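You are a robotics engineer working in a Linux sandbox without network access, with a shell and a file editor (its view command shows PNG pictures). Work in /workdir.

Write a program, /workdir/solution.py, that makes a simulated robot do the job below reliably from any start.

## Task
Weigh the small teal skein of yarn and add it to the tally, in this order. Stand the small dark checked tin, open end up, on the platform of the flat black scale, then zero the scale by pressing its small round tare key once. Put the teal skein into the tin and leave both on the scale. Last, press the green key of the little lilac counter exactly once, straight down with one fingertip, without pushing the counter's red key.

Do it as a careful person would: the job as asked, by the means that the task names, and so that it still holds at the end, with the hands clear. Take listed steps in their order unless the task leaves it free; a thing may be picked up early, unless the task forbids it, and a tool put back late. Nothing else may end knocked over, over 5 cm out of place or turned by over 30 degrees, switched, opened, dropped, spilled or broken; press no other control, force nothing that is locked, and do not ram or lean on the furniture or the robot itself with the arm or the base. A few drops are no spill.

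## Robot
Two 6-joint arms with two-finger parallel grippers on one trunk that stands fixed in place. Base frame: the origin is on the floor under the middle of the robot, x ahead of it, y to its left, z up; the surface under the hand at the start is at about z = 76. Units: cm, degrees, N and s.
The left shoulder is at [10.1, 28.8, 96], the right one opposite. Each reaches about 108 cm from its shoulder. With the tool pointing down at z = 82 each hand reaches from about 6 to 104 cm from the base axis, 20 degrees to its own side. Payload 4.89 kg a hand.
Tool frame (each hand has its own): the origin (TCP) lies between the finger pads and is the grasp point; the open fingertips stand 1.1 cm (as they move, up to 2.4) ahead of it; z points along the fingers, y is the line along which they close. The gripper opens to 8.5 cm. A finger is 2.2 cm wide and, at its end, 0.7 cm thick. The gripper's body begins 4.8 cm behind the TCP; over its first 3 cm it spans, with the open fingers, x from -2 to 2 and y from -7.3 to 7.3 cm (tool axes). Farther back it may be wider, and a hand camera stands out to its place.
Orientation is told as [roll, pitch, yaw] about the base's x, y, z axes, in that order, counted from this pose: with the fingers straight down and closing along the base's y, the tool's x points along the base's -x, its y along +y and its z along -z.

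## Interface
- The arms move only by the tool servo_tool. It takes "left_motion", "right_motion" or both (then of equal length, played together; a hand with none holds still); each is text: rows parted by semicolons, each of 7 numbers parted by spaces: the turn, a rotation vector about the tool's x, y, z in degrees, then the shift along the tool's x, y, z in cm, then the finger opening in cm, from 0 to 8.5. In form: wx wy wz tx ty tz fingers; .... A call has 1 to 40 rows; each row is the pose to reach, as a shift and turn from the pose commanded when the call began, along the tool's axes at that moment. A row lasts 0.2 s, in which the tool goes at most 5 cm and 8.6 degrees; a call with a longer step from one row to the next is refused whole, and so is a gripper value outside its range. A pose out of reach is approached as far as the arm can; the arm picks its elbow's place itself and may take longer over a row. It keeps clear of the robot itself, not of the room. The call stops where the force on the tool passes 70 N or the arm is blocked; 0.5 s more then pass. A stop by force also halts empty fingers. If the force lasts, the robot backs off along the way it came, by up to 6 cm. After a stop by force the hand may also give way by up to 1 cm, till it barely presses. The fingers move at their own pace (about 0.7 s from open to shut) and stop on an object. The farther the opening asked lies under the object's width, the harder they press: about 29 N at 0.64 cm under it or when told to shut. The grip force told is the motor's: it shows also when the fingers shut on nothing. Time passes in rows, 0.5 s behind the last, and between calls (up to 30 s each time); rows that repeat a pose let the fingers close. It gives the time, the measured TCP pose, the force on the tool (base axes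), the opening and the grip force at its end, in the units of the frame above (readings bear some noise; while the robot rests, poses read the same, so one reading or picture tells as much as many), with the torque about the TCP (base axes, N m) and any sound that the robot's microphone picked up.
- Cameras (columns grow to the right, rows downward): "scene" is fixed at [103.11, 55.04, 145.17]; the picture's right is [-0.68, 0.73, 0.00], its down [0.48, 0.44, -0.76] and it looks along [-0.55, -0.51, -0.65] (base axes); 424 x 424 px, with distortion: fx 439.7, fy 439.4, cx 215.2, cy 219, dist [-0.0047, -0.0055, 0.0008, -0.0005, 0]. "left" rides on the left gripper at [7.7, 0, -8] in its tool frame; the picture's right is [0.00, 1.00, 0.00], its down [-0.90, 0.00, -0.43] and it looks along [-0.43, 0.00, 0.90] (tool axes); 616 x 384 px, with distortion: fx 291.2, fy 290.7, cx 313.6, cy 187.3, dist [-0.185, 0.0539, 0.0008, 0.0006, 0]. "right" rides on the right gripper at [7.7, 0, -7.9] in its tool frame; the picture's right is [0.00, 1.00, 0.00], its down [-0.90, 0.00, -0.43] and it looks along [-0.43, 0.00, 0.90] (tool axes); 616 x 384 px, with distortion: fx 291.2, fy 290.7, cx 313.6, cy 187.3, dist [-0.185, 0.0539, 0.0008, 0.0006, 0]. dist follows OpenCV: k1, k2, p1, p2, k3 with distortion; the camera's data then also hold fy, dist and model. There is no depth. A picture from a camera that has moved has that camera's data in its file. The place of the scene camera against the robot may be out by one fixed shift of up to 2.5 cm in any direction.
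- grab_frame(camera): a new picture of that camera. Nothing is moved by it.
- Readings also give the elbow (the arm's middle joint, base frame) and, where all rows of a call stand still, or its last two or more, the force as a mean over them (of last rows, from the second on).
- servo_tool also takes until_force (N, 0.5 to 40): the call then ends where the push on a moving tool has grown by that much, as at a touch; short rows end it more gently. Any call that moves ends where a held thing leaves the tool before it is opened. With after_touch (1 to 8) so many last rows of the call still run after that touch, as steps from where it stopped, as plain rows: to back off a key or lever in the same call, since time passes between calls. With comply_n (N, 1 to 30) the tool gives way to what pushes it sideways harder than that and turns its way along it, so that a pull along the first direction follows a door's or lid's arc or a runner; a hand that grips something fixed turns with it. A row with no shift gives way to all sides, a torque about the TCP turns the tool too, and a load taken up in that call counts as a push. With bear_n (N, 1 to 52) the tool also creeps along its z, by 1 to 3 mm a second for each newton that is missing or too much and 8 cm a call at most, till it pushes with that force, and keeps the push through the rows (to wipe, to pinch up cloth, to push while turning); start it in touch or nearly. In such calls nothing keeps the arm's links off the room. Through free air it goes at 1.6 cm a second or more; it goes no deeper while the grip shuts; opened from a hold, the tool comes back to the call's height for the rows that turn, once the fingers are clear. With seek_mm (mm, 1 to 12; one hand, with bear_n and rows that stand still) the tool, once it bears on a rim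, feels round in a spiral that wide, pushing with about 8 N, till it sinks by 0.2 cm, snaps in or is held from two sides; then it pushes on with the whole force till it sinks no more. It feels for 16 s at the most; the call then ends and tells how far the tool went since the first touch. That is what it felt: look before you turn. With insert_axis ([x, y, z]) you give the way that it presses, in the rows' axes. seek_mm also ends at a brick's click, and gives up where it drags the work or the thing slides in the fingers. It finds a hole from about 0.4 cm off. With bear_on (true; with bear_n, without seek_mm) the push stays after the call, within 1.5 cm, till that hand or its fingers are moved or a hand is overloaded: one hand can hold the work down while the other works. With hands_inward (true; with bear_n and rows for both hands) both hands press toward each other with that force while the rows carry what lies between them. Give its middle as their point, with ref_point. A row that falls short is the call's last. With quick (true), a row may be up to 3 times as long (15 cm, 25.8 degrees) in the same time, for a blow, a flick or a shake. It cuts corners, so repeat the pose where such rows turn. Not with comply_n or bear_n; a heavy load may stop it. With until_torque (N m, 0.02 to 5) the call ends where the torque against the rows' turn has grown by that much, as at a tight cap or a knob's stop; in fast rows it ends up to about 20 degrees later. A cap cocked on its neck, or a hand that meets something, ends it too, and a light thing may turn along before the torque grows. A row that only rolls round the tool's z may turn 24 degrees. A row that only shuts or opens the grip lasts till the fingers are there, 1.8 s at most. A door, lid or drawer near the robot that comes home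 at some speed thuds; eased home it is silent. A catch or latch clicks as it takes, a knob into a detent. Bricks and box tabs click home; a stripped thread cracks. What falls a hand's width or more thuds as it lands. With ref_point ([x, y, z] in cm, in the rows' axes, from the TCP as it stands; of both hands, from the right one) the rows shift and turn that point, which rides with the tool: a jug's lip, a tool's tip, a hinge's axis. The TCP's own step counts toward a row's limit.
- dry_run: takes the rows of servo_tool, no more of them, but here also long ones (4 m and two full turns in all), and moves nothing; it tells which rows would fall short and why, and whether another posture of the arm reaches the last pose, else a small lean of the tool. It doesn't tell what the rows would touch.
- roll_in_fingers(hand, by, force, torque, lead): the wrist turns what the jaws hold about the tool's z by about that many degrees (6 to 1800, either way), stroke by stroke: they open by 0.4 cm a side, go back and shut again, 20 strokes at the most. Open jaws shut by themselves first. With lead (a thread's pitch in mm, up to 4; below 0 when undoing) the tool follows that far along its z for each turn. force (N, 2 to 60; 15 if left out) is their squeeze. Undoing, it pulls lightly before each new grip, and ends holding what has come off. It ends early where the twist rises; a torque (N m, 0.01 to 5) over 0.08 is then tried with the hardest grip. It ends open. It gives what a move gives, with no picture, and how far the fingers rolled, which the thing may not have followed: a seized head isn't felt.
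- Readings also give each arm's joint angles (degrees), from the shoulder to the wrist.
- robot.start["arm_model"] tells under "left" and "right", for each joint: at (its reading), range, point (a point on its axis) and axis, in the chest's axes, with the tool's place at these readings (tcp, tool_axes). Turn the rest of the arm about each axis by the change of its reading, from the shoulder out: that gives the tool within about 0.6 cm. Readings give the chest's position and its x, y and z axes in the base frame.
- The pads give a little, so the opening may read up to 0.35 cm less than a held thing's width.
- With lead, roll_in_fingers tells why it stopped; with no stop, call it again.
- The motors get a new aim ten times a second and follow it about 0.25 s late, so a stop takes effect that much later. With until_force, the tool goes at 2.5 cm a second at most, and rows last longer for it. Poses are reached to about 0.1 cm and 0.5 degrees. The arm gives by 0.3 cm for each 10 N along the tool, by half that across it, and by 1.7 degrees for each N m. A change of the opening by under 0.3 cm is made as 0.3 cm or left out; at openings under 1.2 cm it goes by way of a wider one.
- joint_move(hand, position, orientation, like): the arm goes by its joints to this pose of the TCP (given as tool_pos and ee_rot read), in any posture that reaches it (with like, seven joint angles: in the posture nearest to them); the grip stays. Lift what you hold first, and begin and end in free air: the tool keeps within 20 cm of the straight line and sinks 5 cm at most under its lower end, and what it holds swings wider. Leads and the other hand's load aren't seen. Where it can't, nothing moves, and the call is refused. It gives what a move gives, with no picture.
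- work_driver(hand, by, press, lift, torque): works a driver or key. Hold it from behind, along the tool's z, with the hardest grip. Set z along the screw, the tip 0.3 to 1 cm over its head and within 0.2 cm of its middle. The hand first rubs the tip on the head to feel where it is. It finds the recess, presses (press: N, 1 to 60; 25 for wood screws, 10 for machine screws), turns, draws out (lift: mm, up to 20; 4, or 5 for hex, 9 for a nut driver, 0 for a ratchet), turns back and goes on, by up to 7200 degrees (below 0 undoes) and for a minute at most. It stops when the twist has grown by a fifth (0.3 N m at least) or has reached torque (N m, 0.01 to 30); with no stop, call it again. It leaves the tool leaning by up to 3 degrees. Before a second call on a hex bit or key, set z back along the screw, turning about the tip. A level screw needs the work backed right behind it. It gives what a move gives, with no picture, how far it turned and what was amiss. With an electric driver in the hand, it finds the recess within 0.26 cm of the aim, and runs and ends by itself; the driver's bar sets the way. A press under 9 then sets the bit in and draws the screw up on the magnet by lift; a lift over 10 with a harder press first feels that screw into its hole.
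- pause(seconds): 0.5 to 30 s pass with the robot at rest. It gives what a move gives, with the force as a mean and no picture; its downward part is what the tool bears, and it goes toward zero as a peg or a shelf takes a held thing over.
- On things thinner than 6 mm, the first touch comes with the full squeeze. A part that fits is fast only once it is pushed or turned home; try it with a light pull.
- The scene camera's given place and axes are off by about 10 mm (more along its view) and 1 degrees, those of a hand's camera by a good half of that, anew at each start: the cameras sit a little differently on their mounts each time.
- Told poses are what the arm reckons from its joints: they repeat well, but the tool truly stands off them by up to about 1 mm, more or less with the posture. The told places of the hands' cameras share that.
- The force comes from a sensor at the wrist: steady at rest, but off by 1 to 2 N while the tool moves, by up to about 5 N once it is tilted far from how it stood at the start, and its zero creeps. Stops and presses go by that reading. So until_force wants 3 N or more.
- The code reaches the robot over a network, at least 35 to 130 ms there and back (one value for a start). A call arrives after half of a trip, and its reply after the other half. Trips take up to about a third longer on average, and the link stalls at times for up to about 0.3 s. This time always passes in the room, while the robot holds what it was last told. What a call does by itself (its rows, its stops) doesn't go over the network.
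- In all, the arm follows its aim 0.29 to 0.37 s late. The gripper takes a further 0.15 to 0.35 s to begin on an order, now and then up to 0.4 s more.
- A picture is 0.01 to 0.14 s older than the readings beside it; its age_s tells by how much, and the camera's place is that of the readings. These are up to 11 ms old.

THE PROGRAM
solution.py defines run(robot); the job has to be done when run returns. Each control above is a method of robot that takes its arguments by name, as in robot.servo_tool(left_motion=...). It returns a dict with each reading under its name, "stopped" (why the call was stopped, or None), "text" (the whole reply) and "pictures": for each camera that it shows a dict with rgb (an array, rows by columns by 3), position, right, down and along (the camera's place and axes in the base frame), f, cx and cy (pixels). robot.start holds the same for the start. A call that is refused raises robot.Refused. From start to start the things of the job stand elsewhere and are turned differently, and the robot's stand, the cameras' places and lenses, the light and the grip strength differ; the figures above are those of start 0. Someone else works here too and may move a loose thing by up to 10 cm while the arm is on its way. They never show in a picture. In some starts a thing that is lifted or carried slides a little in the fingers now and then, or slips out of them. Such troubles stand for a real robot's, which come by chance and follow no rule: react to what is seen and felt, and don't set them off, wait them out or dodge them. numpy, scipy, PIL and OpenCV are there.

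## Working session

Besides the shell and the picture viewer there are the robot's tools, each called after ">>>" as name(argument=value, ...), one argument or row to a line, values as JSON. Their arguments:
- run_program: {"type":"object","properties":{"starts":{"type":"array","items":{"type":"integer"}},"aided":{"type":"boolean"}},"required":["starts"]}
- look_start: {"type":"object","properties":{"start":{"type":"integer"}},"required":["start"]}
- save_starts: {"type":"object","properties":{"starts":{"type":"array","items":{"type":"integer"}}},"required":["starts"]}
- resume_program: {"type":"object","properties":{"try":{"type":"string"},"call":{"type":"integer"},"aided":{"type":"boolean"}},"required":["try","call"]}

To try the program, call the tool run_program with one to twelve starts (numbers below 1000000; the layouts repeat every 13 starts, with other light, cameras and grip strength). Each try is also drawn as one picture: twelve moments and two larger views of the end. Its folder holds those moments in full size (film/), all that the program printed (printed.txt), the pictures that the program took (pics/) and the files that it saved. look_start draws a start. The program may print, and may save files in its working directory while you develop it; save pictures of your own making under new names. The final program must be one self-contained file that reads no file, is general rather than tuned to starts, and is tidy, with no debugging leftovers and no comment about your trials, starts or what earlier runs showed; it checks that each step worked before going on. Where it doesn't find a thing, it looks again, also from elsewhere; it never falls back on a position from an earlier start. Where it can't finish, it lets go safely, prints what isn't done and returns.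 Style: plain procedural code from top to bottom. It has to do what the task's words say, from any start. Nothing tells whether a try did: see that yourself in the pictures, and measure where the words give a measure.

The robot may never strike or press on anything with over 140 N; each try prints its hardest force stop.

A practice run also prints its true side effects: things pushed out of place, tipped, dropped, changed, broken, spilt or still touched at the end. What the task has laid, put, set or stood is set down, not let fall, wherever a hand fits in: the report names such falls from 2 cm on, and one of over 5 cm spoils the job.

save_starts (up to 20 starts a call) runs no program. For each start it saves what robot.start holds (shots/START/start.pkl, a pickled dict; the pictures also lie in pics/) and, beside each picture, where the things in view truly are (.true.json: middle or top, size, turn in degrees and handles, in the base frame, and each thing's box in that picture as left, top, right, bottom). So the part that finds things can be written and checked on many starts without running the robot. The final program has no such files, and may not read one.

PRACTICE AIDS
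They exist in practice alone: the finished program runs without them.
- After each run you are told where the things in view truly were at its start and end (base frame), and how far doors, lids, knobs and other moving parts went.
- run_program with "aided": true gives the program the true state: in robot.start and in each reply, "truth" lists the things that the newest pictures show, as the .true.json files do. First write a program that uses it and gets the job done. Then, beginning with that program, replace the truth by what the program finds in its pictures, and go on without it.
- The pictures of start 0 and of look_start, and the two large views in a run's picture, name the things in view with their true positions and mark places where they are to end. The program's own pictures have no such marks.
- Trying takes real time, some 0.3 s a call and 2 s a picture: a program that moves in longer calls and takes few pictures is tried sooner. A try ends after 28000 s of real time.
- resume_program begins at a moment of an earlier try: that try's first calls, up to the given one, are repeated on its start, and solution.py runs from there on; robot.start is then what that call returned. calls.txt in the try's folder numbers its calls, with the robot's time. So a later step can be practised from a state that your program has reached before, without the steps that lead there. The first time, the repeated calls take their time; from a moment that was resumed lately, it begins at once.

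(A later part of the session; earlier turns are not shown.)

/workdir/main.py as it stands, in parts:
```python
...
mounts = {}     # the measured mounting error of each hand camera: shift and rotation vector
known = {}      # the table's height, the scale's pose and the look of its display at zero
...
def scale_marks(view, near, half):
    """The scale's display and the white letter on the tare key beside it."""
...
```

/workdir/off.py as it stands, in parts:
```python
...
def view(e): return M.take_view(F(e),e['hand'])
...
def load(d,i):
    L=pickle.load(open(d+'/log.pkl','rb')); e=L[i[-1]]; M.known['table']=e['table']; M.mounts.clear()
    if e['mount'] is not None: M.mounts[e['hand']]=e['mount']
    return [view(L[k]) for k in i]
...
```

```bash
cd /workdir && wc -l main.py && sed -n 1,400p main.py
```

```text
804 main.py
"""Weigh the teal skein in the tin on the scale, then add one to the row counter.

Lengths are in cm, angles in degrees, places in the base frame. A hand's attitude is
(yaw, lean, roll); with a positive lean the fingers point to the side that the camera is on.
"""
import itertools

import cv2
import numpy as np
from scipy.optimize import least_squares
from scipy.spatial.transform import Rotation

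UP = np.array([0.0, 0.0, 1.0])
SIDE = {"left": 1.0, "right": -1.0}
OTHER = {"left": "right", "right": "left"}
OPEN = 8.5
OPEN_TIP, SHUT_TIP = 1.1, 2.3           # how far the fingertips stand ahead of the TCP
EASY_REACH = 80.0                       # from an arm's base
LOOKOUTS = [(51, 3, 116), (62, 3, 108), (42, 0, 112), (54, -14, 114), (52, 14, 116)]

TIN_HEIGHT, TIN_BORE, TIN_FLOOR = 4.5, 3.5, 0.4
SKEIN_LENGTH, SKEIN_THICKNESS = 6.8, 3.3
SCALE_LENGTH, SCALE_WIDTH, SCALE_HEIGHT = 22.0, 17.0, 1.8
DISPLAY_TO_TARE, DISPLAY_TO_MIDDLE, DISPLAY_TO_PLATFORM = 5.5, 8.6, 10.4
TARE_HEIGHT, TARE_TRAVEL = 0.3, 0.2     # over the scale's top
COUNTER_HEIGHT, KEY_HEIGHT, KEY_TRAVEL, KEY_SPACING = 2.2, 0.7, 0.3, 3.8

reading = {}    # the newest readings
asked = {}      # the opening last asked of each gripper
mounts = {}     # the measured mounting error of each hand camera: shift and rotation vector
known = {}      # the table's height, the scale's pose and the look of its display at zero


class Unfinished(Exception):
    """A step can't be done."""


def unit(vector):
    return vector / np.linalg.norm(vector, axis=-1, keepdims=True)


def apart(a, b):
    """Level distance between places."""
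    return np.linalg.norm(np.asarray(a)[..., :2] - np.asarray(b)[..., :2], axis=-1)


def at_height(place, height):
    """That place, so high over the table."""
    return np.array([place[0], place[1], known["table"] + height])


# ---------------------------------------------------------------- moving

def tcp(hand):
    return np.array(reading[hand + "_tool_pos"], float)


def attitude(hand):
    return np.array(reading[hand + "_ee_rot"], float)[::-1]


def tool_axes(angles):
    return Rotation.from_euler("ZYX", angles, degrees=True).as_matrix() @ np.diag([-1.0, 1.0, -1.0])


def line(start, end, step, turn):
    """Evenly spaced (place, attitude) poses that lead from start to end."""
    shift, swing = end[0] - start[0], np.array(end[1], float) - start[1]
    count = int(max(1, np.ceil(np.linalg.norm(shift) / step), np.ceil(np.linalg.norm(swing) / turn)))
    return [(start[0] + shift * k / count, start[1] + swing * k / count) for k in range(1, count + 1)]


def motion(hand, poses):
    """The rows that take the hand through these poses."""
    origin, axes = tcp(hand), tool_axes(attitude(hand))
    rows = [[*Rotation.from_matrix(axes.T @ tool_axes(angles)).as_rotvec(degrees=True),
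             *(axes.T @ (place - origin)), asked[hand]] for place, angles in poses]
    return {hand + "_motion": "; ".join(" ".join(f"{x:.3f}" for x in row) for row in rows)}


def move(robot, hand, place, angles=None, opening=None, step=3.0, **stops):
    """Go straight to a pose, as far as the arm reaches. False if the move was stopped on the way."""
    if opening is not None:
        asked[hand] = opening
    here = (tcp(hand), attitude(hand))
    poses = line(here, (np.array(place, float), here[1] if angles is None else angles), step, 6.5)
    for first in range(0, len(poses), 30):
        rows = poses[first:first + 30]
        reading.update(robot.servo_tool(**motion(hand, rows), **stops))
        if reading["stopped"]:
            return False
        if np.linalg.norm(tcp(hand) - rows[-1][0]) > 1.5 or np.linalg.norm(attitude(hand) - rows[-1][1]) > 2:
            break
    return True


def travel(robot, hand, place, angles=None, opening=None):
    """Take an empty hand through free air: up before it goes across, across before it goes down."""
    start = tcp(hand)
    level = max(min(start[2], place[2]), known["table"] + 14)
    stages = [(place, angles)]
    if apart(start, place) > 4 or (angles is not None and np.abs(attitude(hand) - angles).max() > 10):
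        if place[2] < level - 1:
            stages.insert(0, ([place[0], place[1], level], angles))
        if start[2] < level - 1:
            stages.insert(0, ([start[0], start[1], level], None))
    for goal, turned in stages:
        if not move(robot, hand, goal, turned, opening if goal is place else None):
            raise Unfinished(f"the {hand} arm met something on its way: {reading['stopped']}")


def set_fingers(robot, hand, opening):
    asked[hand] = opening
    reading.update(robot.servo_tool(**{hand + "_motion": f"0 0 0 0 0 0 {opening}"}))


def holds(hand):
    if "left the tool" in (reading.get("stopped") or ""):
        return False
    return reading[hand + "_gripper_force"] > 3 and reading[hand + "_gripper_width"] > asked[hand] + 0.1


def carry(robot, hand, poses):
    """Take a held thing through these poses. False if it slips out on the way."""
    for place, angles in poses:
        arrived = move(robot, hand, place, angles, step=2)
        if not holds(hand):
            return False
        if not arrived:
            raise Unfinished(f"the {hand} arm met something while carrying: {reading['stopped']}")
    return True


def feel_down(robot, hand, place, slack=0.0):
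    """Go slowly down to a place or a touch. False if the touch comes more than `slack` over the place.

    The force reading is noisy in motion, so a stop that comes early is tried again, a little more firmly.
    """
    loaded = holds(hand)
    for force in (3.5, 4.5, 6):
        arrived = move(robot, hand, place, step=0.25, until_force=force)
        if loaded and not holds(hand):
            break
        if arrived or tcp(hand)[2] < place[2] + slack:
            return True
    return False


def reaches(robot, hand, goals):
    poses = [(tcp(hand), attitude(hand))]
    for goal in goals:
        poses += line(poses[-1], goal, 15, 30)
    try:
        return "fall short" not in robot.dry_run(**motion(hand, poses[1:]))["text"]
    except robot.Refused:
        return False


def arm_base(hand):
    return np.array(reading["arm_model"][hand]["point"][0], float)


def best_hand(place):
    """The right hand does the work, unless the place is far for it and nearer to the left."""
    right, left = apart(arm_base("right"), place), apart(arm_base("left"), place)
    return "left" if right > max(EASY_REACH + 2, left) else "right"


def park(robot, hand):
    travel(robot, hand, at_height(tcp(hand), max(38, tcp(hand)[2] - known["table"])))
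    travel(robot, hand, at_height((42, 38 * SIDE[hand]), 39), (0, 0, 0))


# ---------------------------------------------------------------- pictures

def take_view(robot, hand):
    """A picture from the resting hand, its colours counted against the grey of the table."""
    reading.update(robot.pause(seconds=0.5))
    view = dict(robot.grab_frame(camera=hand)["pictures"][hand])
    view.update(hand=hand, tcp=tcp(hand), tool=tool_axes(attitude(hand)), gap=reading[hand + "_gripper_width"])
    rgb = np.asarray(view["rgb"], np.float32)
    soft = cv2.blur(rgb, (5, 5))
    value = soft.max(axis=2)
    saturation = 1 - soft.min(axis=2) / (value + 1)
    bright = value > 0.6 * np.percentile(value, 90)
    grey = bright & (saturation <= np.percentile(saturation[bright], 50))
    view["colour"] = rgb / np.median(soft[grey], axis=0)
    return view


def camera(view, mount=None):
    """The camera's place and axes, put right by its mounting error."""
    if mount is None:
        mount = mounts.get(view["hand"], np.zeros(6))
    axes = np.array([view["right"], view["down"], view["along"]], float).T
    return view["position"] + axes @ mount[:3], axes @ Rotation.from_rotvec(mount[3:], degrees=True).as_matrix()


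def sample(view, points):
    """The colours seen at a grid of points, and which of them are in sight past the fingers."""
    eye, axes = camera(view)
    local = (points - eye) @ axes
    depth = np.maximum(local[..., 2], 1e-3)
    x, y = np.clip(local[..., 0] / depth, -3, 3), np.clip(local[..., 1] / depth, -3, 3)
    k1, k2, p1, p2, k3 = view["dist"]
    r2 = x * x + y * y
    gain = 1 + r2 * (k1 + r2 * (k2 + r2 * k3))
    u = view["cx"] + view["f"] * (x * gain + 2 * p1 * x * y + p2 * (r2 + 2 * x * x))
    v = view["cy"] + view["fy"] * (y * gain + p1 * (r2 + 2 * y * y) + 2 * p2 * x * y)
    colour = cv2.remap(view["colour"], u.astype(np.float32), v.astype(np.float32), cv2.INTER_CUBIC,
                       borderMode=cv2.BORDER_REPLICATE)
    height, width = view["colour"].shape[:2]
    seen = (u > 0) & (u < width - 1) & (v > 0) & (v < height - 1)
    start, ray = (eye - view["tcp"]) @ view["tool"], (points - eye) @ view["tool"]
    tip = min(SHUT_TIP, OPEN_TIP + 0.3 * (OPEN - view["gap"]))
    for face in (1.1, -1.1):
        share = (face - start[0]) / np.minimum(ray[..., 0], -1e-6)
        aside, ahead = np.abs(start[1] + share * ray[..., 1]), start[2] + share * ray[..., 2]
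        finger = (ahead < tip + 0.3) & (aside > view["gap"] / 2 - 0.3) & (aside < view["gap"] / 2 + 1.6 + tip - ahead)
        seen &= ~((share < 1) & (finger | (ahead < -3.5)))
    return np.maximum(colour, 0.01), seen


def plane_grid(middle, half_x, half_y, cell, x_axis=(1.0, 0.0, 0.0)):
    """Points of a level grid round a middle; rows run along x_axis."""
    x, y = (np.arange(-half, half + cell / 2, cell) for half in (half_x, half_y))
    return middle + x[:, None, None] * np.array(x_axis) + y[None, :, None] * np.cross(UP, x_axis)


def smooth(image, cells):
    return cv2.GaussianBlur(image.astype(np.float32), (0, 0), max(cells, 0.6))


def blobs(view, middle, half, wanted, areas, bridge=0.3):
    """The whole patches of a wanted colour, as points on the level of the middle."""
    cell = half / 300
    grid = plane_grid(middle, half, half, cell)
    colour, seen = sample(view, grid)
    mask = wanted(*np.moveaxis(smooth(colour, 0.07 / cell), 2, 0)) & seen
    size = 2 * int(round(bridge / cell / 2)) + 1
    mask = cv2.morphologyEx(mask.astype(np.uint8), cv2.MORPH_CLOSE,
                            cv2.getStructuringElement(cv2.MORPH_ELLIPSE, (size, size)))
    count, labels, stats, _ = cv2.connectedComponentsWithStats(mask)
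    inner = cv2.erode(seen.astype(np.uint8), np.ones((3, 3)), borderValue=0)
    cut = np.bincount(labels[inner == 0], minlength=count) * cell
    return [grid[labels == k] for k in range(1, count)
            if areas[0] < stats[k, cv2.CC_STAT_AREA] * cell ** 2 < areas[1] and cut[k] < 1]


def crossings(eyes, rays, used):
    """Where bundles of rays (view, bundle, xyz) meet, and by how much each ray misses."""
    across = (np.eye(3) - rays[..., None] * rays[..., None, :]) * used[..., None, None]
    points = np.linalg.solve(across.sum(0) + 1e-9 * np.eye(3), (across @ eyes[:, None, :, None]).sum(0))[..., 0]
    return points, (across @ (points - eyes[:, None])[..., None])[..., 0]


def triangulate(views, marks):
    """The point that lies behind one mark in each view, and the widest miss."""
    eyes = np.array([camera(view)[0] for view in views])
    points, misses = crossings(eyes, unit(np.array(marks) - eyes)[:, None], np.ones((len(views), 1)))
    return points[0], np.linalg.norm(misses, axis=-1).max()


def fit_mount(views, middle):
    """Track corners through the views and find the camera mounting at which their rays meet."""
    half, cell, window = 28, 0.1, (25, 25)
    grid = plane_grid(middle, half, half, cell)
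    images = []
    for view in views:
        colour, seen = sample(view, grid)
        light = np.log(colour.mean(axis=2) + 0.15)
        detail = np.clip(128 + 150 * (smooth(light, 1.2) - smooth(light, 10)), 0, 255)
        images.append((detail.astype(np.uint8), cv2.erode(seen.astype(np.uint8), np.ones(window))))
    first = images[0][0]
    corners = cv2.goodFeaturesToTrack(first, 150, 0.02, 7, mask=images[0][1], blockSize=11)
    rays, used = [], []
    for view, (image, seen) in zip(views, images):
        found, status, _ = cv2.calcOpticalFlowPyrLK(first, image, corners, None, winSize=window, maxLevel=3)
        found = np.clip(found[:, 0], 0, len(image) - 1)
        alike = np.array([cv2.matchTemplate(cv2.getRectSubPix(first, window, a), cv2.getRectSubPix(image, window, b),
                                            cv2.TM_CCOEFF_NORMED)[0, 0]
                          for a, b in zip(corners[:, 0].tolist(), found.tolist())])
        used.append((status[:, 0] > 0) & (alike > 0.9) & (seen[tuple(found[:, ::-1].astype(int).T)] > 0))
        eye, axes = camera(view)
        rays.append(unit(grid[0, 0] + np.c_[found[:, ::-1] * cell, np.zeros(len(found))] - eye) @ axes)
    tracked = np.sum(used, axis=0) >= 4
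    rays, used = np.array(rays)[:, tracked], np.array(used)[:, tracked]
    if tracked.sum() < 6:
        return None

    def misses(mount):
        eyes, axes = zip(*(camera(view, mount) for view in views))
        miss = crossings(np.array(eyes), rays @ np.transpose(axes, (0, 2, 1)), used)[1]
        return np.r_[miss[used].ravel(), 0.02 * mount]

    mount = least_squares(misses, np.zeros(6), loss="soft_l1", f_scale=0.04).x
    fit = least_squares(misses, mount, loss="cauchy", f_scale=0.04)
    return fit.x if np.median(np.abs(fit.fun)) < 0.06 and np.abs(fit.x).max() < 3 else None


# ---------------------------------------------------------------- finding things

def pale_green(red, green, blue):
    return (green > 0.6) & (green > 1.015 * red) & (green > 1.035 * blue) & (green < 1.25 * red)


def teal(red, green, blue):
    return (red < 0.62 * green) & (blue > 0.88 * green) & (blue < 1.25 * green) & (green > 0.15)


def key_green(red, green, blue):
    return (green > 1.25 * red) & (green > 1.25 * blue) & (green > 0.3)


def key_red(red, green, blue):
    return (red > 1.6 * green) & (red > 1.6 * blue) & (red > 0.4)


def outline(points):
    """Middle, length, width and long direction of the rectangle round a patch."""
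    (x, y), (a, b), angle = cv2.minAreaRect(points[:, :2].astype(np.float32))
    angle = np.radians(angle if a > b else angle + 90)
    return np.array([x, y, points[0, 2]]), max(a, b), min(a, b), np.array([np.cos(angle), np.sin(angle), 0])


def scale_marks(view, near, half):
    """The scale's display and the white letter on the tare key beside it."""
    for patch in blobs(view, at_height(near, SCALE_HEIGHT), half, pale_green, (8, 22), bridge=1.0):
        display, length, width, along = outline(patch)
        if not (5.2 < length < 7.2 and 1.8 < width < 3.4):
            continue
        for sign in (1, -1):
            grid = plane_grid(display + sign * DISPLAY_TO_TARE * along + TARE_HEIGHT * UP, 1.2, 1.2, 0.04, along)
            colour, seen = sample(view, grid)
            light = smooth(colour.min(axis=2), 1.5)
            ground = np.median(light)
            letter = light > (ground + light.max()) / 2
            if seen.all() and ground < 0.65 and light.max() > ground + 0.15 and letter.mean() < 0.3:
                rows, columns = np.nonzero(letter)
                return display, (grid[rows.min(), columns.min()] + grid[rows.max(), columns.max()]) / 2
    return None


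def find_scale(views, near, half):
    marks = [scale_marks(view, near, half) for view in views]
    if any(mark is None for mark in marks) or apart(marks[0][0], marks[-1][0]) > 3:
        return None
    display, tare = np.mean(marks, axis=0)
    back = unit(np.cross(UP, tare - display))
    return {"at": display, "tare": tare, "back": back, "platform": display + DISPLAY_TO_PLATFORM * back,
            "marks": [mark[0] for mark in marks]}


def find_counter(views, near, half):
    level, found = at_height(near, COUNTER_HEIGHT + KEY_HEIGHT / 2), []
    for view in views:
        greens = [patch.mean(axis=0) for patch in blobs(view, level, half, key_green, (1.2, 5.5))]
        reds = [patch.mean(axis=0) for patch in blobs(view, level, half, key_red, (0.6, 4.0))]
        pairs = [pair for pair in itertools.product(greens, reds) if abs(apart(*pair) - KEY_SPACING) < 0.5]
        if len(pairs) != 1:
            return None
        found.append(pairs[0])
    if apart(found[0][0], found[-1][0]) > 1:
        return None
    green, red = np.mean(found, axis=0)
    back = unit(np.cross(UP, red - green))
    return {"at": green + KEY_HEIGHT / 2 * UP, "back": back,
            "display": at_height((green + red) / 2 + 3.05 * back, COUNTER_HEIGHT)}


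def over_scale(points, margin=0.0):
    scale = known["scale"]
    offset = points - scale["at"] - DISPLAY_TO_MIDDLE * scale["back"]
    return ((np.abs(offset @ scale["back"]) < SCALE_LENGTH / 2 + margin)
            & (np.abs(offset @ np.cross(UP, scale["back"])) < SCALE_WIDTH / 2 + margin))


def rim_map(view, grid, cell):
    """For each grid point, how well a dark disc of the tin's bore with a lighter rim lies round it."""
    colour, seen = sample(view, grid)
    light = smooth(colour.mean(axis=2), 0.1 / cell)
    slope = np.array(np.gradient(np.log(light + 0.1), cell))
    slope *= seen / (np.hypot(*slope) + 0.5)
    reach = int(4.2 / cell)
    offset = np.mgrid[-reach:reach + 1, -reach:reach + 1] * cell
    radius = np.hypot(*offset)
    ring = np.exp(-0.5 * ((radius - TIN_BORE + 0.06) / 0.12) ** 2)
    rim = sum(cv2.filter2D(slope[k], -1, ring * offset[k] / TIN_BORE / ring.sum()) for k in (0, 1))
    disc = (radius < TIN_BORE - 0.3) & (radius > 2)
    return rim * cv2.filter2D((light < 0.7).astype(np.float32), -1, disc / disc.sum())


def find_tin(views, near, half, supports=(0.0, SCALE_HEIGHT)):
    """The middle of the rim of the tin, standing on the table or on the scale."""
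    cell, best = max(half / 300, 0.06), {"score": 0.33}
    for support in supports:
        grid = plane_grid(at_height(near, support + TIN_HEIGHT), half, half, cell)
        score = np.mean([rim_map(view, grid, cell) for view in views], axis=0)
        score *= over_scale(grid) == (support > 0)
        if score.max() > best["score"]:
```

```bash
cd /workdir && sed -n 400,820p main.py; cat ed.py; cat t2.py; cat dev.py
```

```text
        if score.max() > best["score"]:
            best = {"score": score.max(), "at": grid[np.unravel_index(score.argmax(), score.shape)],
                    "support": support}
    return best if "at" in best else None


def skein_axis(patch):
    """The length and the level direction of the skein's outline."""
    spread, directions = np.linalg.eigh(np.cov(patch[:, :2].T))
    return np.sqrt(14 * spread[1]), np.r_[directions[:, 1], 0]


def find_skein(views, near, half):
    level, best = at_height(near, SKEIN_THICKNESS / 2), {"size": 0}
    for patches in itertools.product(*(blobs(view, level, half, teal, (4, 60)) for view in views)):
        middle, miss = triangulate(views, [patch.mean(axis=0) for patch in patches])
        size = min(len(patch) for patch in patches)
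        if miss < 0.7 and 0 < middle[2] - known["table"] < 10 and size > best["size"]:
            eyes = [camera(view)[0] for view in views]
            shapes = [eye + (patch - eye) * (middle[2] - eye[2]) / (level[2] - eye[2])
                      for eye, patch in zip(eyes, patches)]
            length, axis = skein_axis(np.vstack(shapes))
            if length < 9:
                best = {"size": size, "at": middle, "axis": axis, "on_end": length < 6.3}
    return best if "at" in best else None


def display_image(view, middle, back, half_x, half_y):
    return smooth(sample(view, plane_grid(middle, half_x, half_y, 0.05, back))[0].mean(axis=2), 1.5)


def same_figures(image, other):
    return cv2.matchTemplate(image, other[4:-4, 4:-4], cv2.TM_CCOEFF_NORMED).max() > 0.88


def crowding(views, thing, poses, opening):
    """For each pose, how much of the gripper would stand low over something other than bare table."""
    half, cell = 16, 0.25
    grid = plane_grid(at_height(thing["at"], 2), half, half, cell)
    taken = np.ones(grid.shape[:2], bool)
    for view in views:
        colour, seen = sample(view, grid)
        colour = smooth(colour, 1)
        taken &= ~(seen & (colour.min(axis=2) > 0.87 * colour.max(axis=2)) & (colour.mean(axis=2) > 0.55))
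    heights = np.where(taken & (apart(grid, thing["at"]) > thing["radius"]), 8.0, 0.0)
    heights[over_scale(grid, 0.3)] = SCALE_HEIGHT + 0.4
    heights[apart(grid, known["scale"]["platform"]) < 4.3] = SCALE_HEIGHT + TIN_HEIGHT + 0.7
    heights = smooth(heights, 2)
    finger, knuckle = opening / 2 + 0.7, 5.0 + 0.27 * opening
    body = [(x, side * y, z) for side in (-1, 1)
            for width, y, z in ((1.1, finger, 1.5), (1.1, finger + 0.6, -1.5), (2, knuckle, -4.8), (2, 3, -4.8))
            for x in (-width, 0, width)] + [(x, y, -6.5) for x in (6.5, 10) for y in (-2, 2)]
    costs = []
    for place, angles in poses:
        points = place + np.array(body) @ tool_axes(angles).T
        rows, columns = np.clip(np.round((points - grid[0, 0])[:, :2] / cell), 0, len(grid) - 1).astype(int).T
        costs.append(np.maximum(heights[rows, columns] - (points[:, 2] - known["table"]), 0).sum())
    return np.array(costs)


# ---------------------------------------------------------------- looking

def look_from_two_sides(robot, hand, middle, spread):
    """Two pictures, taken left and right of a place; short of a far place, the hand leans to look out at it."""
    outward = (np.array(middle, float) - arm_base(hand)) * [1, 1, 0]
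    short = max(np.linalg.norm(outward) - EASY_REACH + 0.35 * max(middle[2] - 92, 0), 0)
    lean = -min(2.0 * short, 25)
    middle = middle - unit(outward) * short + [-0.3 * lean, 0, 0]
    views = []
    for side in sorted((-spread, spread), key=lambda side: abs(middle[1] + side - tcp(hand)[1])):
        travel(robot, hand, middle + [0, side, 0], (0, lean, 0), OPEN)
        views.append(take_view(robot, hand))
    return views


def search(robot, hand, finder):
    """Yield the rough places at which a thing shows from one lookout after another."""
    for lookout in LOOKOUTS:
        views = look_from_two_sides(robot, hand, lookout, 9)
        thing = finder(views, np.add(lookout, (10, 0, 0)), 45)
        if thing:
            yield thing["at"]


def locate(robot, hand, finder, name, guess=None):
    """Measure a thing from close by; search the table if it isn't near the guess."""
    for place in itertools.chain([] if guess is None else [guess], search(robot, hand, finder)):
        inward = [0, -np.clip(place[1] / 4, -4.5, 4.5), 0]
        views = look_from_two_sides(robot, hand, at_height(place + inward, 18), 4.5)
        thing = finder(views, place, 18)
        if thing:
            return dict(thing, views=views)
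    raise Unfinished(f"the {name} was not found")


def bring_in(robot, hand):
    """Clear the other hand away; on first use, calibrate this hand's camera over the scale's display."""
    if known.get("hand") not in (None, hand):
        park(robot, known["hand"])
    known["hand"] = hand
    if hand in mounts:
        return
    for display in search(robot, hand, find_scale):
        views = []
        for yaw, lean, roll, distance in ((0, 0, 0, 26), (-70, 0, 0, 18), (0, -15, 18, 20), (0, 0, 0, 14),
                                          (30, 12, -18, 18), (80, 0, 0, 18), (140, 10, 0, 20)):
            angles = (-SIDE[hand] * yaw, lean, -SIDE[hand] * roll)
            place = display - tool_axes(angles) @ [2, 0, distance]
            if reaches(robot, hand, [(place, angles)]):
                travel(robot, hand, place, angles, OPEN)
                views.append(take_view(robot, hand))
        mount = fit_mount(views, display) if len(views) >= 5 else None
        if mount is None:
            continue
        mounts[hand] = mount
        marks = [(view, scale_marks(view, display, 12)) for view in views]
        marks = [(view, mark[0]) for view, mark in marks if mark]
        if len(marks) >= 3:
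            known["table"] = triangulate(*zip(*marks))[0][2] - SCALE_HEIGHT
            return
    raise Unfinished(f"the {hand} camera could not be calibrated on the scale")


def look_at_scale(robot, hand):
    """Measure the scale's pose anew and give the image of its display."""
    scale = locate(robot, hand, find_scale, "scale", known["scale"]["at"] if "scale" in known else None)
    known["scale"] = scale
    return np.mean([display_image(view, mark, scale["back"], 1.0, 2.7)
                    for view, mark in zip(scale["views"], scale["marks"])], axis=0)


# ---------------------------------------------------------------- the tin

def on_platform(tin):
    return tin["support"] > 0 and apart(tin["at"], known["scale"]["platform"]) < 3


def pick_tin(robot, hand, tin):
    """Grip the tin across its outside. True if it is held, None if this hand can't reach."""
    heading = np.degrees(np.arctan2(*(tin["at"] - arm_base(hand))[1::-1]))
    choices = [(yaw, lean, 0) for lean in (0, -18) for yaw in range(-90, 91, 15)]
    grip = tin["at"] - 1.9 * UP
    costs = crowding(tin["views"], dict(tin, radius=4.6), [(grip, angles) for angles in choices], OPEN)
    costs += [abs(yaw - heading / 2) / 60 + abs(lean) / 6 for yaw, lean, _ in choices]
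    for k in np.argsort(costs):
        angles = choices[k]
        if reaches(robot, hand, [(grip + 12 * UP, angles), (known["scale"]["platform"] + 12 * UP, angles)]):
            break
    else:
        return None
    travel(robot, hand, grip + 5.5 * UP, angles, OPEN)
    seen = find_tin([take_view(robot, hand)], tin["at"], 8, [tin["support"]])
    if not seen or apart(seen["at"], tin["at"]) > 1.5:
        return False
    grip = seen["at"] - 1.9 * UP
    travel(robot, hand, grip + 4 * UP, angles)
    if not feel_down(robot, hand, grip, 0.3):
        return False
    set_fingers(robot, hand, 6.8)
    return holds(hand)


def set_tin_down(robot, hand, support):
    """Carry the tin just over the low things on the table and lower it till the platform bears it."""
    over_foot = tcp(hand)[2] - known["table"] - support
    way = [(at_height(place, over_foot + 4.2), None) for place in (tcp(hand), known["scale"]["platform"])]
    if carry(robot, hand, way):
        feel_down(robot, hand, at_height(tcp(hand), over_foot + SCALE_HEIGHT - 1), 1.5)


def stand_tin_on_scale(robot, guess=None):
    """Make sure that the tin stands on the platform, and give its place."""
    for _ in range(9):
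        hand = known["hand"]
        tin = locate(robot, hand, find_tin, "tin", guess)
        if on_platform(tin):
            return tin
        held = pick_tin(robot, hand, tin)
        if held is None:
            bring_in(robot, OTHER[hand])
            guess = tin["at"]
            continue
        if held:
            set_tin_down(robot, hand, tin["support"])
        guess = tcp(hand)
        set_fingers(robot, hand, OPEN)
        travel(robot, hand, at_height(guess, 14))
        if held:
            look_at_scale(robot, hand)
    raise Unfinished("the tin could not be brought to the platform")


# ---------------------------------------------------------------- the keys

def push_key(robot, hand, touch, key_travel, firmness):
    """One stroke straight down from over the TCP place `touch` till the key has bottomed, and back."""
    clicked = False
    if feel_down(robot, hand, touch + 0.5 * UP):
        goal = touch - (key_travel + 0.2) * UP
        while move(robot, hand, goal, step=0.35):
            clicked = clicked or "click" in reading["text"]
            force = reading[hand + "_force"][2]
            if force > (4.5 if clicked else firmness) or tcp(hand)[2] < touch[2] - key_travel - 0.9:
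                break
            goal = tcp(hand) - 0.2 * UP
    clicked = clicked or "click" in reading["text"]
    move(robot, hand, tcp(hand) + 4 * UP, step=1.5)
    return clicked


def zero_scale(robot):
    """Press the tare key with the shut fingers while the display shows the tin's weight."""
    hand = "right"
    firmness, before, clicked = 12, None, False
    for _ in range(6):
        bring_in(robot, hand)
        figures = look_at_scale(robot, hand)
        at_zero = same_figures(figures, known["zero"])
        if before is not None and (at_zero or (clicked and not same_figures(figures, before))):
            known["zero"] = figures
            return
        if clicked:
            raise Unfinished("the tare key clicked, but the scale's figures look unchanged")
        if at_zero:
            stand_tin_on_scale(robot, known["scale"]["platform"])
            continue
        scale = known["scale"]
        yaw = np.clip(np.degrees(np.arctan2(scale["back"][1], scale["back"][0])), -90, 90)
        travel(robot, hand, scale["tare"] + 7 * UP, (yaw, 0, 0), OPEN)
        seen = find_scale([take_view(robot, hand)], scale["at"], 10)
        if not seen or apart(seen["tare"], scale["tare"]) > 0.6:
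            continue
        set_fingers(robot, hand, 0)
        travel(robot, hand, seen["tare"] + (SHUT_TIP + 1.5) * UP)
        clicked = push_key(robot, hand, seen["tare"] + SHUT_TIP * UP, TARE_TRAVEL, firmness)
        firmness, before = min(firmness + 15, 45), figures
    raise Unfinished("the scale does not show zero")


def count_once(robot):
    """Press the green key with the outer finger of the open hand; the other hangs beside the counter."""
    guess = next(search(robot, known["hand"], find_counter), None)
    hand = "left" if guess is None else min(SIDE, key=lambda hand: apart(arm_base(hand), guess))
    bring_in(robot, hand)
    fingertip = np.array([0, SIDE[hand] * (OPEN / 2 + 0.35), -OPEN_TIP])
    firmness, before, clicked = 12, None, False
    for _ in range(6):
        counter = locate(robot, hand, find_counter, "counter", guess)
        guess = counter["at"]
        figures = np.mean([display_image(view, counter["display"], counter["back"], 0.75, 1.6)
                           for view in counter["views"]], axis=0)
        if before is not None and not same_figures(figures, before):
            return
        if clicked:
            raise Unfinished("the green key clicked, but the counter's figures look unchanged")
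        travel(robot, hand, counter["at"] - fingertip + 5 * UP, (0, 0, 0), OPEN)
        seen = find_counter([take_view(robot, hand)], counter["at"], 8)
        if not seen or apart(seen["at"], counter["at"]) > 0.6:
            continue
        travel(robot, hand, seen["at"] - fingertip + 1.5 * UP, (0, 0, 0))
        clicked = push_key(robot, hand, seen["at"] - fingertip, KEY_TRAVEL, firmness)
        firmness, before = min(firmness + 15, 45), figures
    raise Unfinished("the counter did not count")


# ---------------------------------------------------------------- the skein

def release_attitude(hand, grip_lean):
    """The hand leans out to its own side, so that the skein hangs nearly on end."""
    return (-90 * SIDE[hand], max(grip_lean - 82, -60), 0)


def pick_skein(robot, hand, skein, tin):
    """Grip the skein by one half, the hand leaning along it.

    Gives how it sits in the hand, False if it isn't held, None if this hand can't reach.
    """
    standing = skein["on_end"]
    along = np.degrees(np.arctan2(skein["axis"][1], skein["axis"][0]))
    yaws = [yaw for yaw in along + np.arange(-360, 361, 45 if standing else 180) if -110 < -SIDE[hand] * yaw < 170]
    choices = []
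    for yaw, lean in itertools.product(yaws, [0] if standing else [25, 15, 6]):
        axes = tool_axes((yaw, lean, 0))
        free_end = -UP if standing else tool_axes((yaw, 0, 0))[:, 0]
        offset = -1.4 * free_end - 1.3 * axes[:, 2] / -axes[2, 2]
        choices.append(((yaw, lean, 0), offset, free_end, release_attitude(hand, 82 if standing else lean)))
    costs = crowding(skein["views"], dict(skein, radius=2.2),
                     [(skein["at"] + offset, angles) for angles, offset, _, _ in choices], 5.2)
    costs += [abs(angles[0] - release[0]) / 200 - angles[1] / 6 for angles, _, _, release in choices]
    for k in np.argsort(costs):
        angles, offset, free_end, release = choices[k]
        if reaches(robot, hand, [(skein["at"] + offset + 12 * UP, angles), (tin["at"] + 9 * UP, release)]):
            break
    else:
        return None
    travel(robot, hand, skein["at"] + offset + 5 * UP, angles, OPEN)
    middles = [patch.mean(axis=0) for patch in blobs(take_view(robot, hand), skein["at"], 8, teal, (4, 60))]
    if not any(apart(middle, skein["at"]) < 0.7 for middle in middles):
        return False
    set_fingers(robot, hand, 5.2)
    if not feel_down(robot, hand, skein["at"] + offset, 0.1):
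        if tcp(hand)[2] > (skein["at"] + offset)[2] + 1.7:
            return False
        move(robot, hand, tcp(hand) + 0.3 * UP)
    axes = tool_axes(angles)
    hold = {"middle": axes.T @ (skein["at"] - tcp(hand)) * [1, 0, 1], "end": axes.T @ free_end,
            "release": release, "taken": (tcp(hand), angles)}
    set_fingers(robot, hand, 2.0)
    return holds(hand) and hold


def lower_skein_into_tin(robot, hand, hold, tin):
    """The skein is too long to lie in the tin: stand it on the tin's floor, or else put it back."""
    axes = tool_axes(hold["release"])
    middle, end = axes @ hold["middle"], axes @ hold["end"]
    sag = -end[2] * SKEIN_LENGTH / 2 + np.hypot(end[0], end[1]) * SKEIN_THICKNESS / 2
    foot = middle + 1.25 * end * [1, 1, 0] - sag * UP
    over = (tin["at"] - foot + 1.5 * UP, hold["release"])
    place, angles = hold["taken"]
    nearer = place + (tin["at"] - place) * max(1 - 16 / apart(tin["at"], place), 0)
    way = [(place + 3 * UP, angles), ([*nearer[:2], max(over[0][2], place[2] + 3)], angles), over]
    if not carry(robot, hand, way):
        return
    seen = find_tin([take_view(robot, hand)], tin["at"], 8, [tin["support"]])
    if seen and apart(seen["at"], tin["at"]) < 1:
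        feel_down(robot, hand, tin["at"] - foot - (TIN_HEIGHT - TIN_FLOOR + 0.5) * UP, 1.5)
    outside = tcp(hand)[2] + foot[2] > tin["at"][2] - 2
    if outside and holds(hand) and carry(robot, hand, way[::-1]):
        feel_down(robot, hand, place, 0.5)


def in_tin(skein, tin):
    """Inside, not across the rim. On end the skein seems higher than it is, as the tin hides its foot."""
    over_rim = skein["at"][2] - tin["at"][2]
    return apart(skein["at"], tin["at"]) < 2.8 and over_rim < (1.5 if skein["on_end"] else 0.6)


def put_skein_in_tin(robot):
    guess, short_hands = None, set()
    for _ in range(12):
        tin = stand_tin_on_scale(robot, known["scale"]["platform"])
        hand = known["hand"]
        skein = locate(robot, hand, find_skein, "skein", guess)
        if in_tin(skein, tin):
            return
        guess = skein["at"]
        if best_hand(guess) not in short_hands | {hand}:
            bring_in(robot, OTHER[hand])
            continue
        hold = pick_skein(robot, hand, skein, tin)
        if hold is None:
            short_hands.add(hand)
            if len(short_hands) == 2:
                raise Unfinished("the skein lies out of reach")
            bring_in(robot, OTHER[hand])
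            continue
        if hold:
            lower_skein_into_tin(robot, hand, hold, tin)
        guess = tcp(hand)
        short_hands.clear()
        set_fingers(robot, hand, max(asked[hand], 4.6))
        move(robot, hand, tcp(hand) + 6 * UP, step=1)
    raise Unfinished("the skein could not be put into the tin")


# ---------------------------------------------------------------- the job

def let_go(robot):
    """Set down whatever is still held and lift the hands clear."""
    for hand in SIDE:
        if holds(hand):
            move(robot, hand, at_height(tcp(hand), 2.5), step=0.3, until_force=4)
            set_fingers(robot, hand, min(asked[hand] + 3, OPEN))
        if tcp(hand)[2] < known["table"] + 24:
            move(robot, hand, at_height(tcp(hand), 25))


def run(robot):
    for memory in (reading, asked, mounts, known):
        memory.clear()
    reading.update(robot.start)
    asked.update(left=OPEN, right=OPEN)
    known["table"] = 76.0
    to_do = ["stand the tin on the scale", "zero the scale", "put the skein into the tin", "press the green key"]
    try:
        park(robot, "left")
        bring_in(robot, "right")
        known["zero"] = look_at_scale(robot, "right")

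        stand_tin_on_scale(robot)
        to_do.pop(0)

        zero_scale(robot)
        to_do.pop(0)

        put_skein_in_tin(robot)
        if same_figures(look_at_scale(robot, known["hand"]), known["zero"]):
            raise Unfinished("the scale shows no weight for the skein")
        to_do.pop(0)

        count_once(robot)
        print("Done: the skein is weighed in the tin and counted.")
    except (Unfinished, robot.Refused) as trouble:
        print(f"Stopped: {trouble}. Not done: {'; '.join(to_do)}.")
    let_go(robot)
s=open('main.py').read()
def rep(a,b):
    global s
    assert s.count(a)==1,(s.count(a),a)
    s=s.replace(a,b)
def fn(start,end,new):
    global s
    i=s.index(start); s=s[:i]+new+s[s.index(end,i):]
def save(*extra):
    compile(s,'main','exec'); open('main.py','w').write(s)
    open('solution.py','w').write(s+open('dev.py').read()+''.join(open(e).read() for e in extra))
from off import *
from multiprocessing import Pool
def job(d):
    cv2.setNumThreads(1)
    L=pickle.load(open(d+'/log.pkl','rb')); out={k:[] for k in('disp','skein','green','red','table')}; fp=[];tp=[]
    for i,e in enumerate(L):
        T=e['truth']
        if e['mount'] is None or e['tag']=='lower_skein_into_tin': continue
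        M.known['table']=e['table']; M.mounts[e['hand']]=e['mount']; v=view(e)
        tare=np.array(T['yarn scale tare button']['centre']); disp=tare+[0,5.5,-.1]
        M.known['scale']={'at':disp,'back':np.array([1.,0,0])}
        for k,p,h in(('disp',disp+[0,-2.5,0],.25),('skein',np.array(T['mini skein']['centre']),.6),('green',np.array(T['count key']['centre'])+[0,0,.3],.3),('red',np.array(T['zero key']['centre'])+[0,0,.3],.25),('table',disp+[0,26,-1.8],.3)):
            c,s=M.sample(v,M.plane_grid(p,h,h,h/3))
            if s.all() and not(k=='skein' and (p[2]>80 or e['tag'] not in('search','put_skein_in_tin','pick_skein'))):
                r,g,b=np.median(c,axis=(0,1)); out[k].append([r/g,g,b/g])
        if e['tag'] in('search','stand_tin_on_scale') and L[i-1]['tag']==e['tag'] and L[i-1]['hand']==e['hand'] and abs(L[i-1]['pic']['tcp'][0]-v['tcp'][0])<1:
            half=45 if e['tag']=='search' else 18; cell=half/300; t=np.array(T['pin tin']['centre'])
            for sup in(0,1.8):
                g=M.plane_grid(M.at_height((61,3) if half==45 else t,sup+4.5),half,half,cell)
                m=np.mean([M.rim_map(w,g,cell) for w in(v,view(L[i-1]))],axis=0)*(M.over_scale(g)==(sup>0))
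                far=M.apart(g,t)>6; fp.append((m*far).max())
                if (t[2]>79.5)==(sup>0): tp.append((m*~far).max())
    return d,{k:np.array(x) for k,x in out.items()},max(fp),min(tp)
if __name__=='__main__':
    R=Pool(4).map(job,sorted(sum([glob.glob(a) for a in sys.argv[1:]],[])))
    for k in R[0][1]:
        a=np.vstack([r[1][k] for r in R if len(r[1][k])]); print(k,'r/g,g,b/g',*[np.percentile(a,q,axis=0).round(3).tolist() for q in(0,2,50,98,100)])
    print('fp',np.sort([r[2] for r in R])); print('tp',np.sort([r[3] for r in R]))

# ======== development wrapper
import pickle as _pk, sys as _sys, traceback as _tb
np.set_printoptions(precision=2, suppress=True, linewidth=200)
_run=run; _LOG=[]; _T={}; _out=[]
def _p(*a): _out.append(' '.join(map(str,a)))
class _R:
    def __init__(s,r): s.r=r; s.start=r.start; s.Refused=r.Refused
    def __getattr__(s,n):
        def f(**k):
            r=getattr(s.r,n)(**k)
            for t in r.get('truth') or []:
                if 'top' not in t: _T[t['name']]=t
            if n=='servo_tool':
                h='left' if 'left_motion' in k else 'right'
                who=[x.name for x in _tb.extract_stack()[:-1] if x.name not in('move','travel','w')][-1]
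                _p('  mv',who,h,r[h+'_tool_pos'],r[h+'_ee_rot'],'F',r[h+'_force'],'w',r[h+'_gripper_width'],r[h+'_gripper_force'],'t',r['clock'],('STOP '+r['stopped'][:110]) if r['stopped'] else '',('HEARD '+str(r['heard'])) if 'heard' in r else '')
            if n=='dry_run' and 'short' in r['text']: _p('  dry',r['text'][:150])
            return r
        return f
def _short(v):
    if isinstance(v,dict): return {k:(round(float(x),2) if np.isscalar(x) else x) for k,x in v.items() if k not in('views','marks')}
    return v
def _wrap(n,tn=None):
    g=globals()[n]
    def w(*a,**k):
        v=g(*a,**k); t=_T.get(tn)
        _p(n,'#%d'%(len(_LOG)-1),str(_short(v)).replace('array','').replace('np.float64',''),('TRUE %s yaw %s tilt %s'%(t['centre'],t.get('yaw'),t.get('tilt'))) if t else '')
        return v
    globals()[n]=w
for _n,_t in(('find_tin','pin tin'),('find_skein','mini skein'),('find_scale','yarn scale tare button'),('find_counter','count key'),('fit_mount',None),('pick_tin',None),('pick_skein',None),('push_key',None)): _wrap(_n,_t)
_tv=take_view
def take_view(robot,hand):
    v=_tv(robot,hand); st=[x.name for x in _tb.extract_stack()[:-1] if x.name not in('w','look_from_two_sides','locate')]
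    _LOG.append(dict(tag=st[-1],hand=hand,pic={k:x for k,x in v.items() if k!='colour'},truth=dict(_T),mount=mounts.get(hand),table=known['table'])); return v
_sf=same_figures
def same_figures(a,b):
    _p('same_figures',round(float(cv2.matchTemplate(a,b[4:-4,4:-4],cv2.TM_CCOEFF_NORMED).max()),3),'table',round(known['table'],2)); return _sf(a,b)
def run(robot):
    try: _run(_R(robot))
    finally:
        _pk.dump(_LOG,open('log.pkl','wb')); open('trace.txt','w').write('\n'.join(_out)+'\n')
```

```bash
cd /workdir && cat off.py; cat ev.py; ls runs | head -80; nproc
```

```text
import pickle,glob,sys,time,numpy as np,cv2
import main as M
np.set_printoptions(precision=2,suppress=True,linewidth=200)
class F:
    def __init__(s,e): s.e=e
    def pause(s,seconds):
        e=s.e
        if 'read' in e: return e['read']
        h=e['hand']; p=e['pic']
        return {h+'_tool_pos':p['tcp'],h+'_gripper_width':p['gap'],h+'_ee_rot':M.Rotation.from_matrix(p['tool']@np.diag([-1,1,-1])).as_euler('ZYX',degrees=True)[::-1]}
    def grab_frame(s,camera): return {'pictures':{camera:s.e['pic']}}
def view(e): return M.take_view(F(e),e['hand'])
def sh(v): return v and str({k:(round(float(x),2) if np.isscalar(x) else x) for k,x in v.items() if k not in('views','marks')}).replace('array','')
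def load(d,i):
    L=pickle.load(open(d+'/log.pkl','rb')); e=L[i[-1]]; M.known['table']=e['table']; M.mounts.clear()
    if e['mount'] is not None: M.mounts[e['hand']]=e['mount']
    return [view(L[k]) for k in i]
if __name__=='__main__':
  for d in sorted(glob.glob('runs/003*')):
    L=pickle.load(open(d+'/log.pkl','rb')); M.known['table']=76.; M.mounts.clear()
    T={t['name']:t for e in L[:1] for t in e['truth'] if 'top' not in t}
    V=lambda tag,h='right':[view(e) for e in L if e['tag']==tag and e['hand']==h]
    print(d,[(n,T[n]['centre']) for n in('pin tin','mini skein','yarn scale tare button','count key')],T['mini skein']['yaw'])
    c=V('cal'); s=M.find_scale(c[:1],[60,0],45); print(sh(s))
    M.mounts['right']=M.fit_mount(c,s['at']); print(M.mounts)
    for f in(M.find_tin,M.find_skein,M.find_counter):
        t=time.time(); print(f.__name__,sh(f([c[0],c[4]],[60,0],45)),round(time.time()-t,1))
    print('tin',sh(M.find_tin(V('tin_lo')[-1:],T['pin tin']['centre'],8)),sh(M.find_tin(V('tin_on'),s['platform'],18)),sh(M.find_tin(V('sk_done'),s['platform'],18)))
    print(sh(M.find_scale(V('tare_before'),s['at'],10)))
import sys,re,glob,json
for d in sys.argv[1:]:
    out=[];ev=[]
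    for l in open(d+'/trace.txt'):
        l=l.rstrip()
        m=re.match(r"  mv (\w+) (\w+) (\[.*?\]) (\[.*?\]) F (\[.*?\]) w (\S+) (\S+)",l)
        if m:
            p,F=json.loads(m.group(3)),json.loads(m.group(5))
            if 'HEARD' in l: out.append(l.split('HEARD ')[1][:12]+f'({F[2]})')
            if 'STOP' in l and 'as much as was asked' in l: out.append(f'touch z{p[2]} w{m.group(6)}')
            elif 'STOP' in l or max(map(abs,F))>9: ev.append(l[:200])
        elif re.match(r'(find_\w+|fit_mount) #\d+ None',l) or re.match(r'pick_\w+ #\d+ (False|None)',l) or l.startswith('NOTE'): ev.append(l[:200])
        elif l.startswith('same_fig'): out.append(l.split()[1])
    print('==',d[5:],'|'.join(out)); [print('   ',e) for e in ev]
002_start0
003_start0
003_start1
003_start4
003_start5
004_start1
005_start1
006_start4
006_start7
007_start1
007_start2
007_start3
007_start5
007_start6
007_start7
008_start0
008_start10
008_start11
008_start12
008_start8
008_start9
009_start101
009_start102
009_start103
009_start104
009_start105
009_start106
009_start107
009_start108
009_start109
009_start110
009_start111
009_start112
010_start0
010_start1
010_start11
010_start2
010_start3
010_start4
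010_start5
010_start6
010_start8
010_start9
2
```

```bash
cd /workdir && cat > t3.py <<'EOF'
from off import *
from multiprocessing import Pool
PG={'old':lambda r,g,b:(g>.6)&(g>1.015*r)&(g>1.035*b)&(g<1.25*r),
    'a':lambda r,g,b:(g>.6)&(g>1.015*r)&(g>1.025*b)&(g<1.25*r),
    'b':lambda r,g,b:(g>.6)&(g>1.015*r)&(g>1.015*b)&(2*g>1.03*(r+b))&(g<1.25*r),
    'c':lambda r,g,b:(g>.6)&(g>1.02*r)&(g>1.02*b)&(g<1.25*r)}
def job(d):
    cv2.setNumThreads(1)
    L=pickle.load(open(d+'/log.pkl','rb')); out={k:[] for k in PG}
    for i,e in enumerate(L):
        T=e['truth']
        if e['tag'] not in('look_at_scale','zero_scale') and i>1: continue
        M.known['table']=e['table']; M.mounts.clear()
        if e['mount'] is not None: M.mounts[e['hand']]=e['mount']
        v=view(e)
        tare=np.array(L[-1]['truth']['yarn scale tare button']['centre'])
        for k,f in PG.items():
            M.pale_green=f
            m=M.scale_marks(v,tare+[0,5.5,0] if i>1 else (61,3),18 if i>1 else 45)
            out[k].append([i>1,*([np.nan]*4 if m is None else [*(m[0]-tare)[:2],*(m[1]-tare)[:2]])])
    return d,{k:np.array(x) for k,x in out.items()}
if __name__=='__main__':
    R=Pool(2).map(job,sorted(sum([glob.glob(a) for a in sys.argv[1:]],[])))
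    for k in PG:
        a=np.vstack([r[1][k] for r in R])
        for c in(0,1):
            b=a[a[:,0]==c,1:]; print(k,c,len(b),'miss',np.isnan(b[:,0]).sum(),np.nanmean(b,0),np.nanstd(b,0),np.nanmin(b,0),np.nanmax(b,0))
EOF
time python3 t3.py 'runs/00[789]*'; grep -h "^find_tin" runs/00[789]*/trace.txt | sed -E "s/.*'score': ([0-9.]+).*/\1/" | sort | uniq -c | head -12
```

```text
old 0 48 miss 0 [-0.15  5.42 -0.09 -0.06] [0.35 0.49 0.35 0.56] [-0.8   4.12 -0.76 -1.66] [0.57 6.45 0.69 1.21]
old 1 268 miss 0 [-0.01  5.48  0.02  0.06] [0.05 0.05 0.04 0.05] [-0.12  5.32 -0.08 -0.08] [0.12 5.56 0.15 0.22]
a 0 48 miss 0 [-0.15  5.42 -0.09 -0.06] [0.35 0.49 0.35 0.56] [-0.8   4.12 -0.76 -1.66] [0.57 6.45 0.69 1.21]
a 1 268 miss 0 [-0.01  5.48  0.02  0.06] [0.05 0.05 0.04 0.05] [-0.12  5.32 -0.08 -0.08] [0.12 5.56 0.15 0.22]
b 0 48 miss 0 [-0.15  5.42 -0.09 -0.06] [0.35 0.49 0.35 0.56] [-0.8   4.12 -0.76 -1.66] [0.57 6.45 0.69 1.21]
b 1 268 miss 0 [-0.01  5.48  0.02  0.06] [0.05 0.05 0.04 0.05] [-0.12  5.32 -0.08 -0.08] [0.12 5.56 0.15 0.22]
c 0 48 miss 0 [-0.15  5.41 -0.09 -0.06] [0.35 0.48 0.35 0.56] [-0.8   4.12 -0.76 -1.66] [0.57 6.45 0.69 1.21]
c 1 268 miss 0 [-0.02  5.47  0.02  0.05] [0.05 0.05 0.04 0.05] [-0.12  5.32 -0.08 -0.08] [0.12 5.56 0.15 0.22]
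      1 0.44
      1 0.46
      1 0.47
      3 0.49
      1 0.5
      2 0.51
     12 0.52
     11 0.53
     11 0.54
      3 0.55
      4 0.56
      6 0.57
real	0m53.679s
user	1m26.011s
sys	0m19.085s
```

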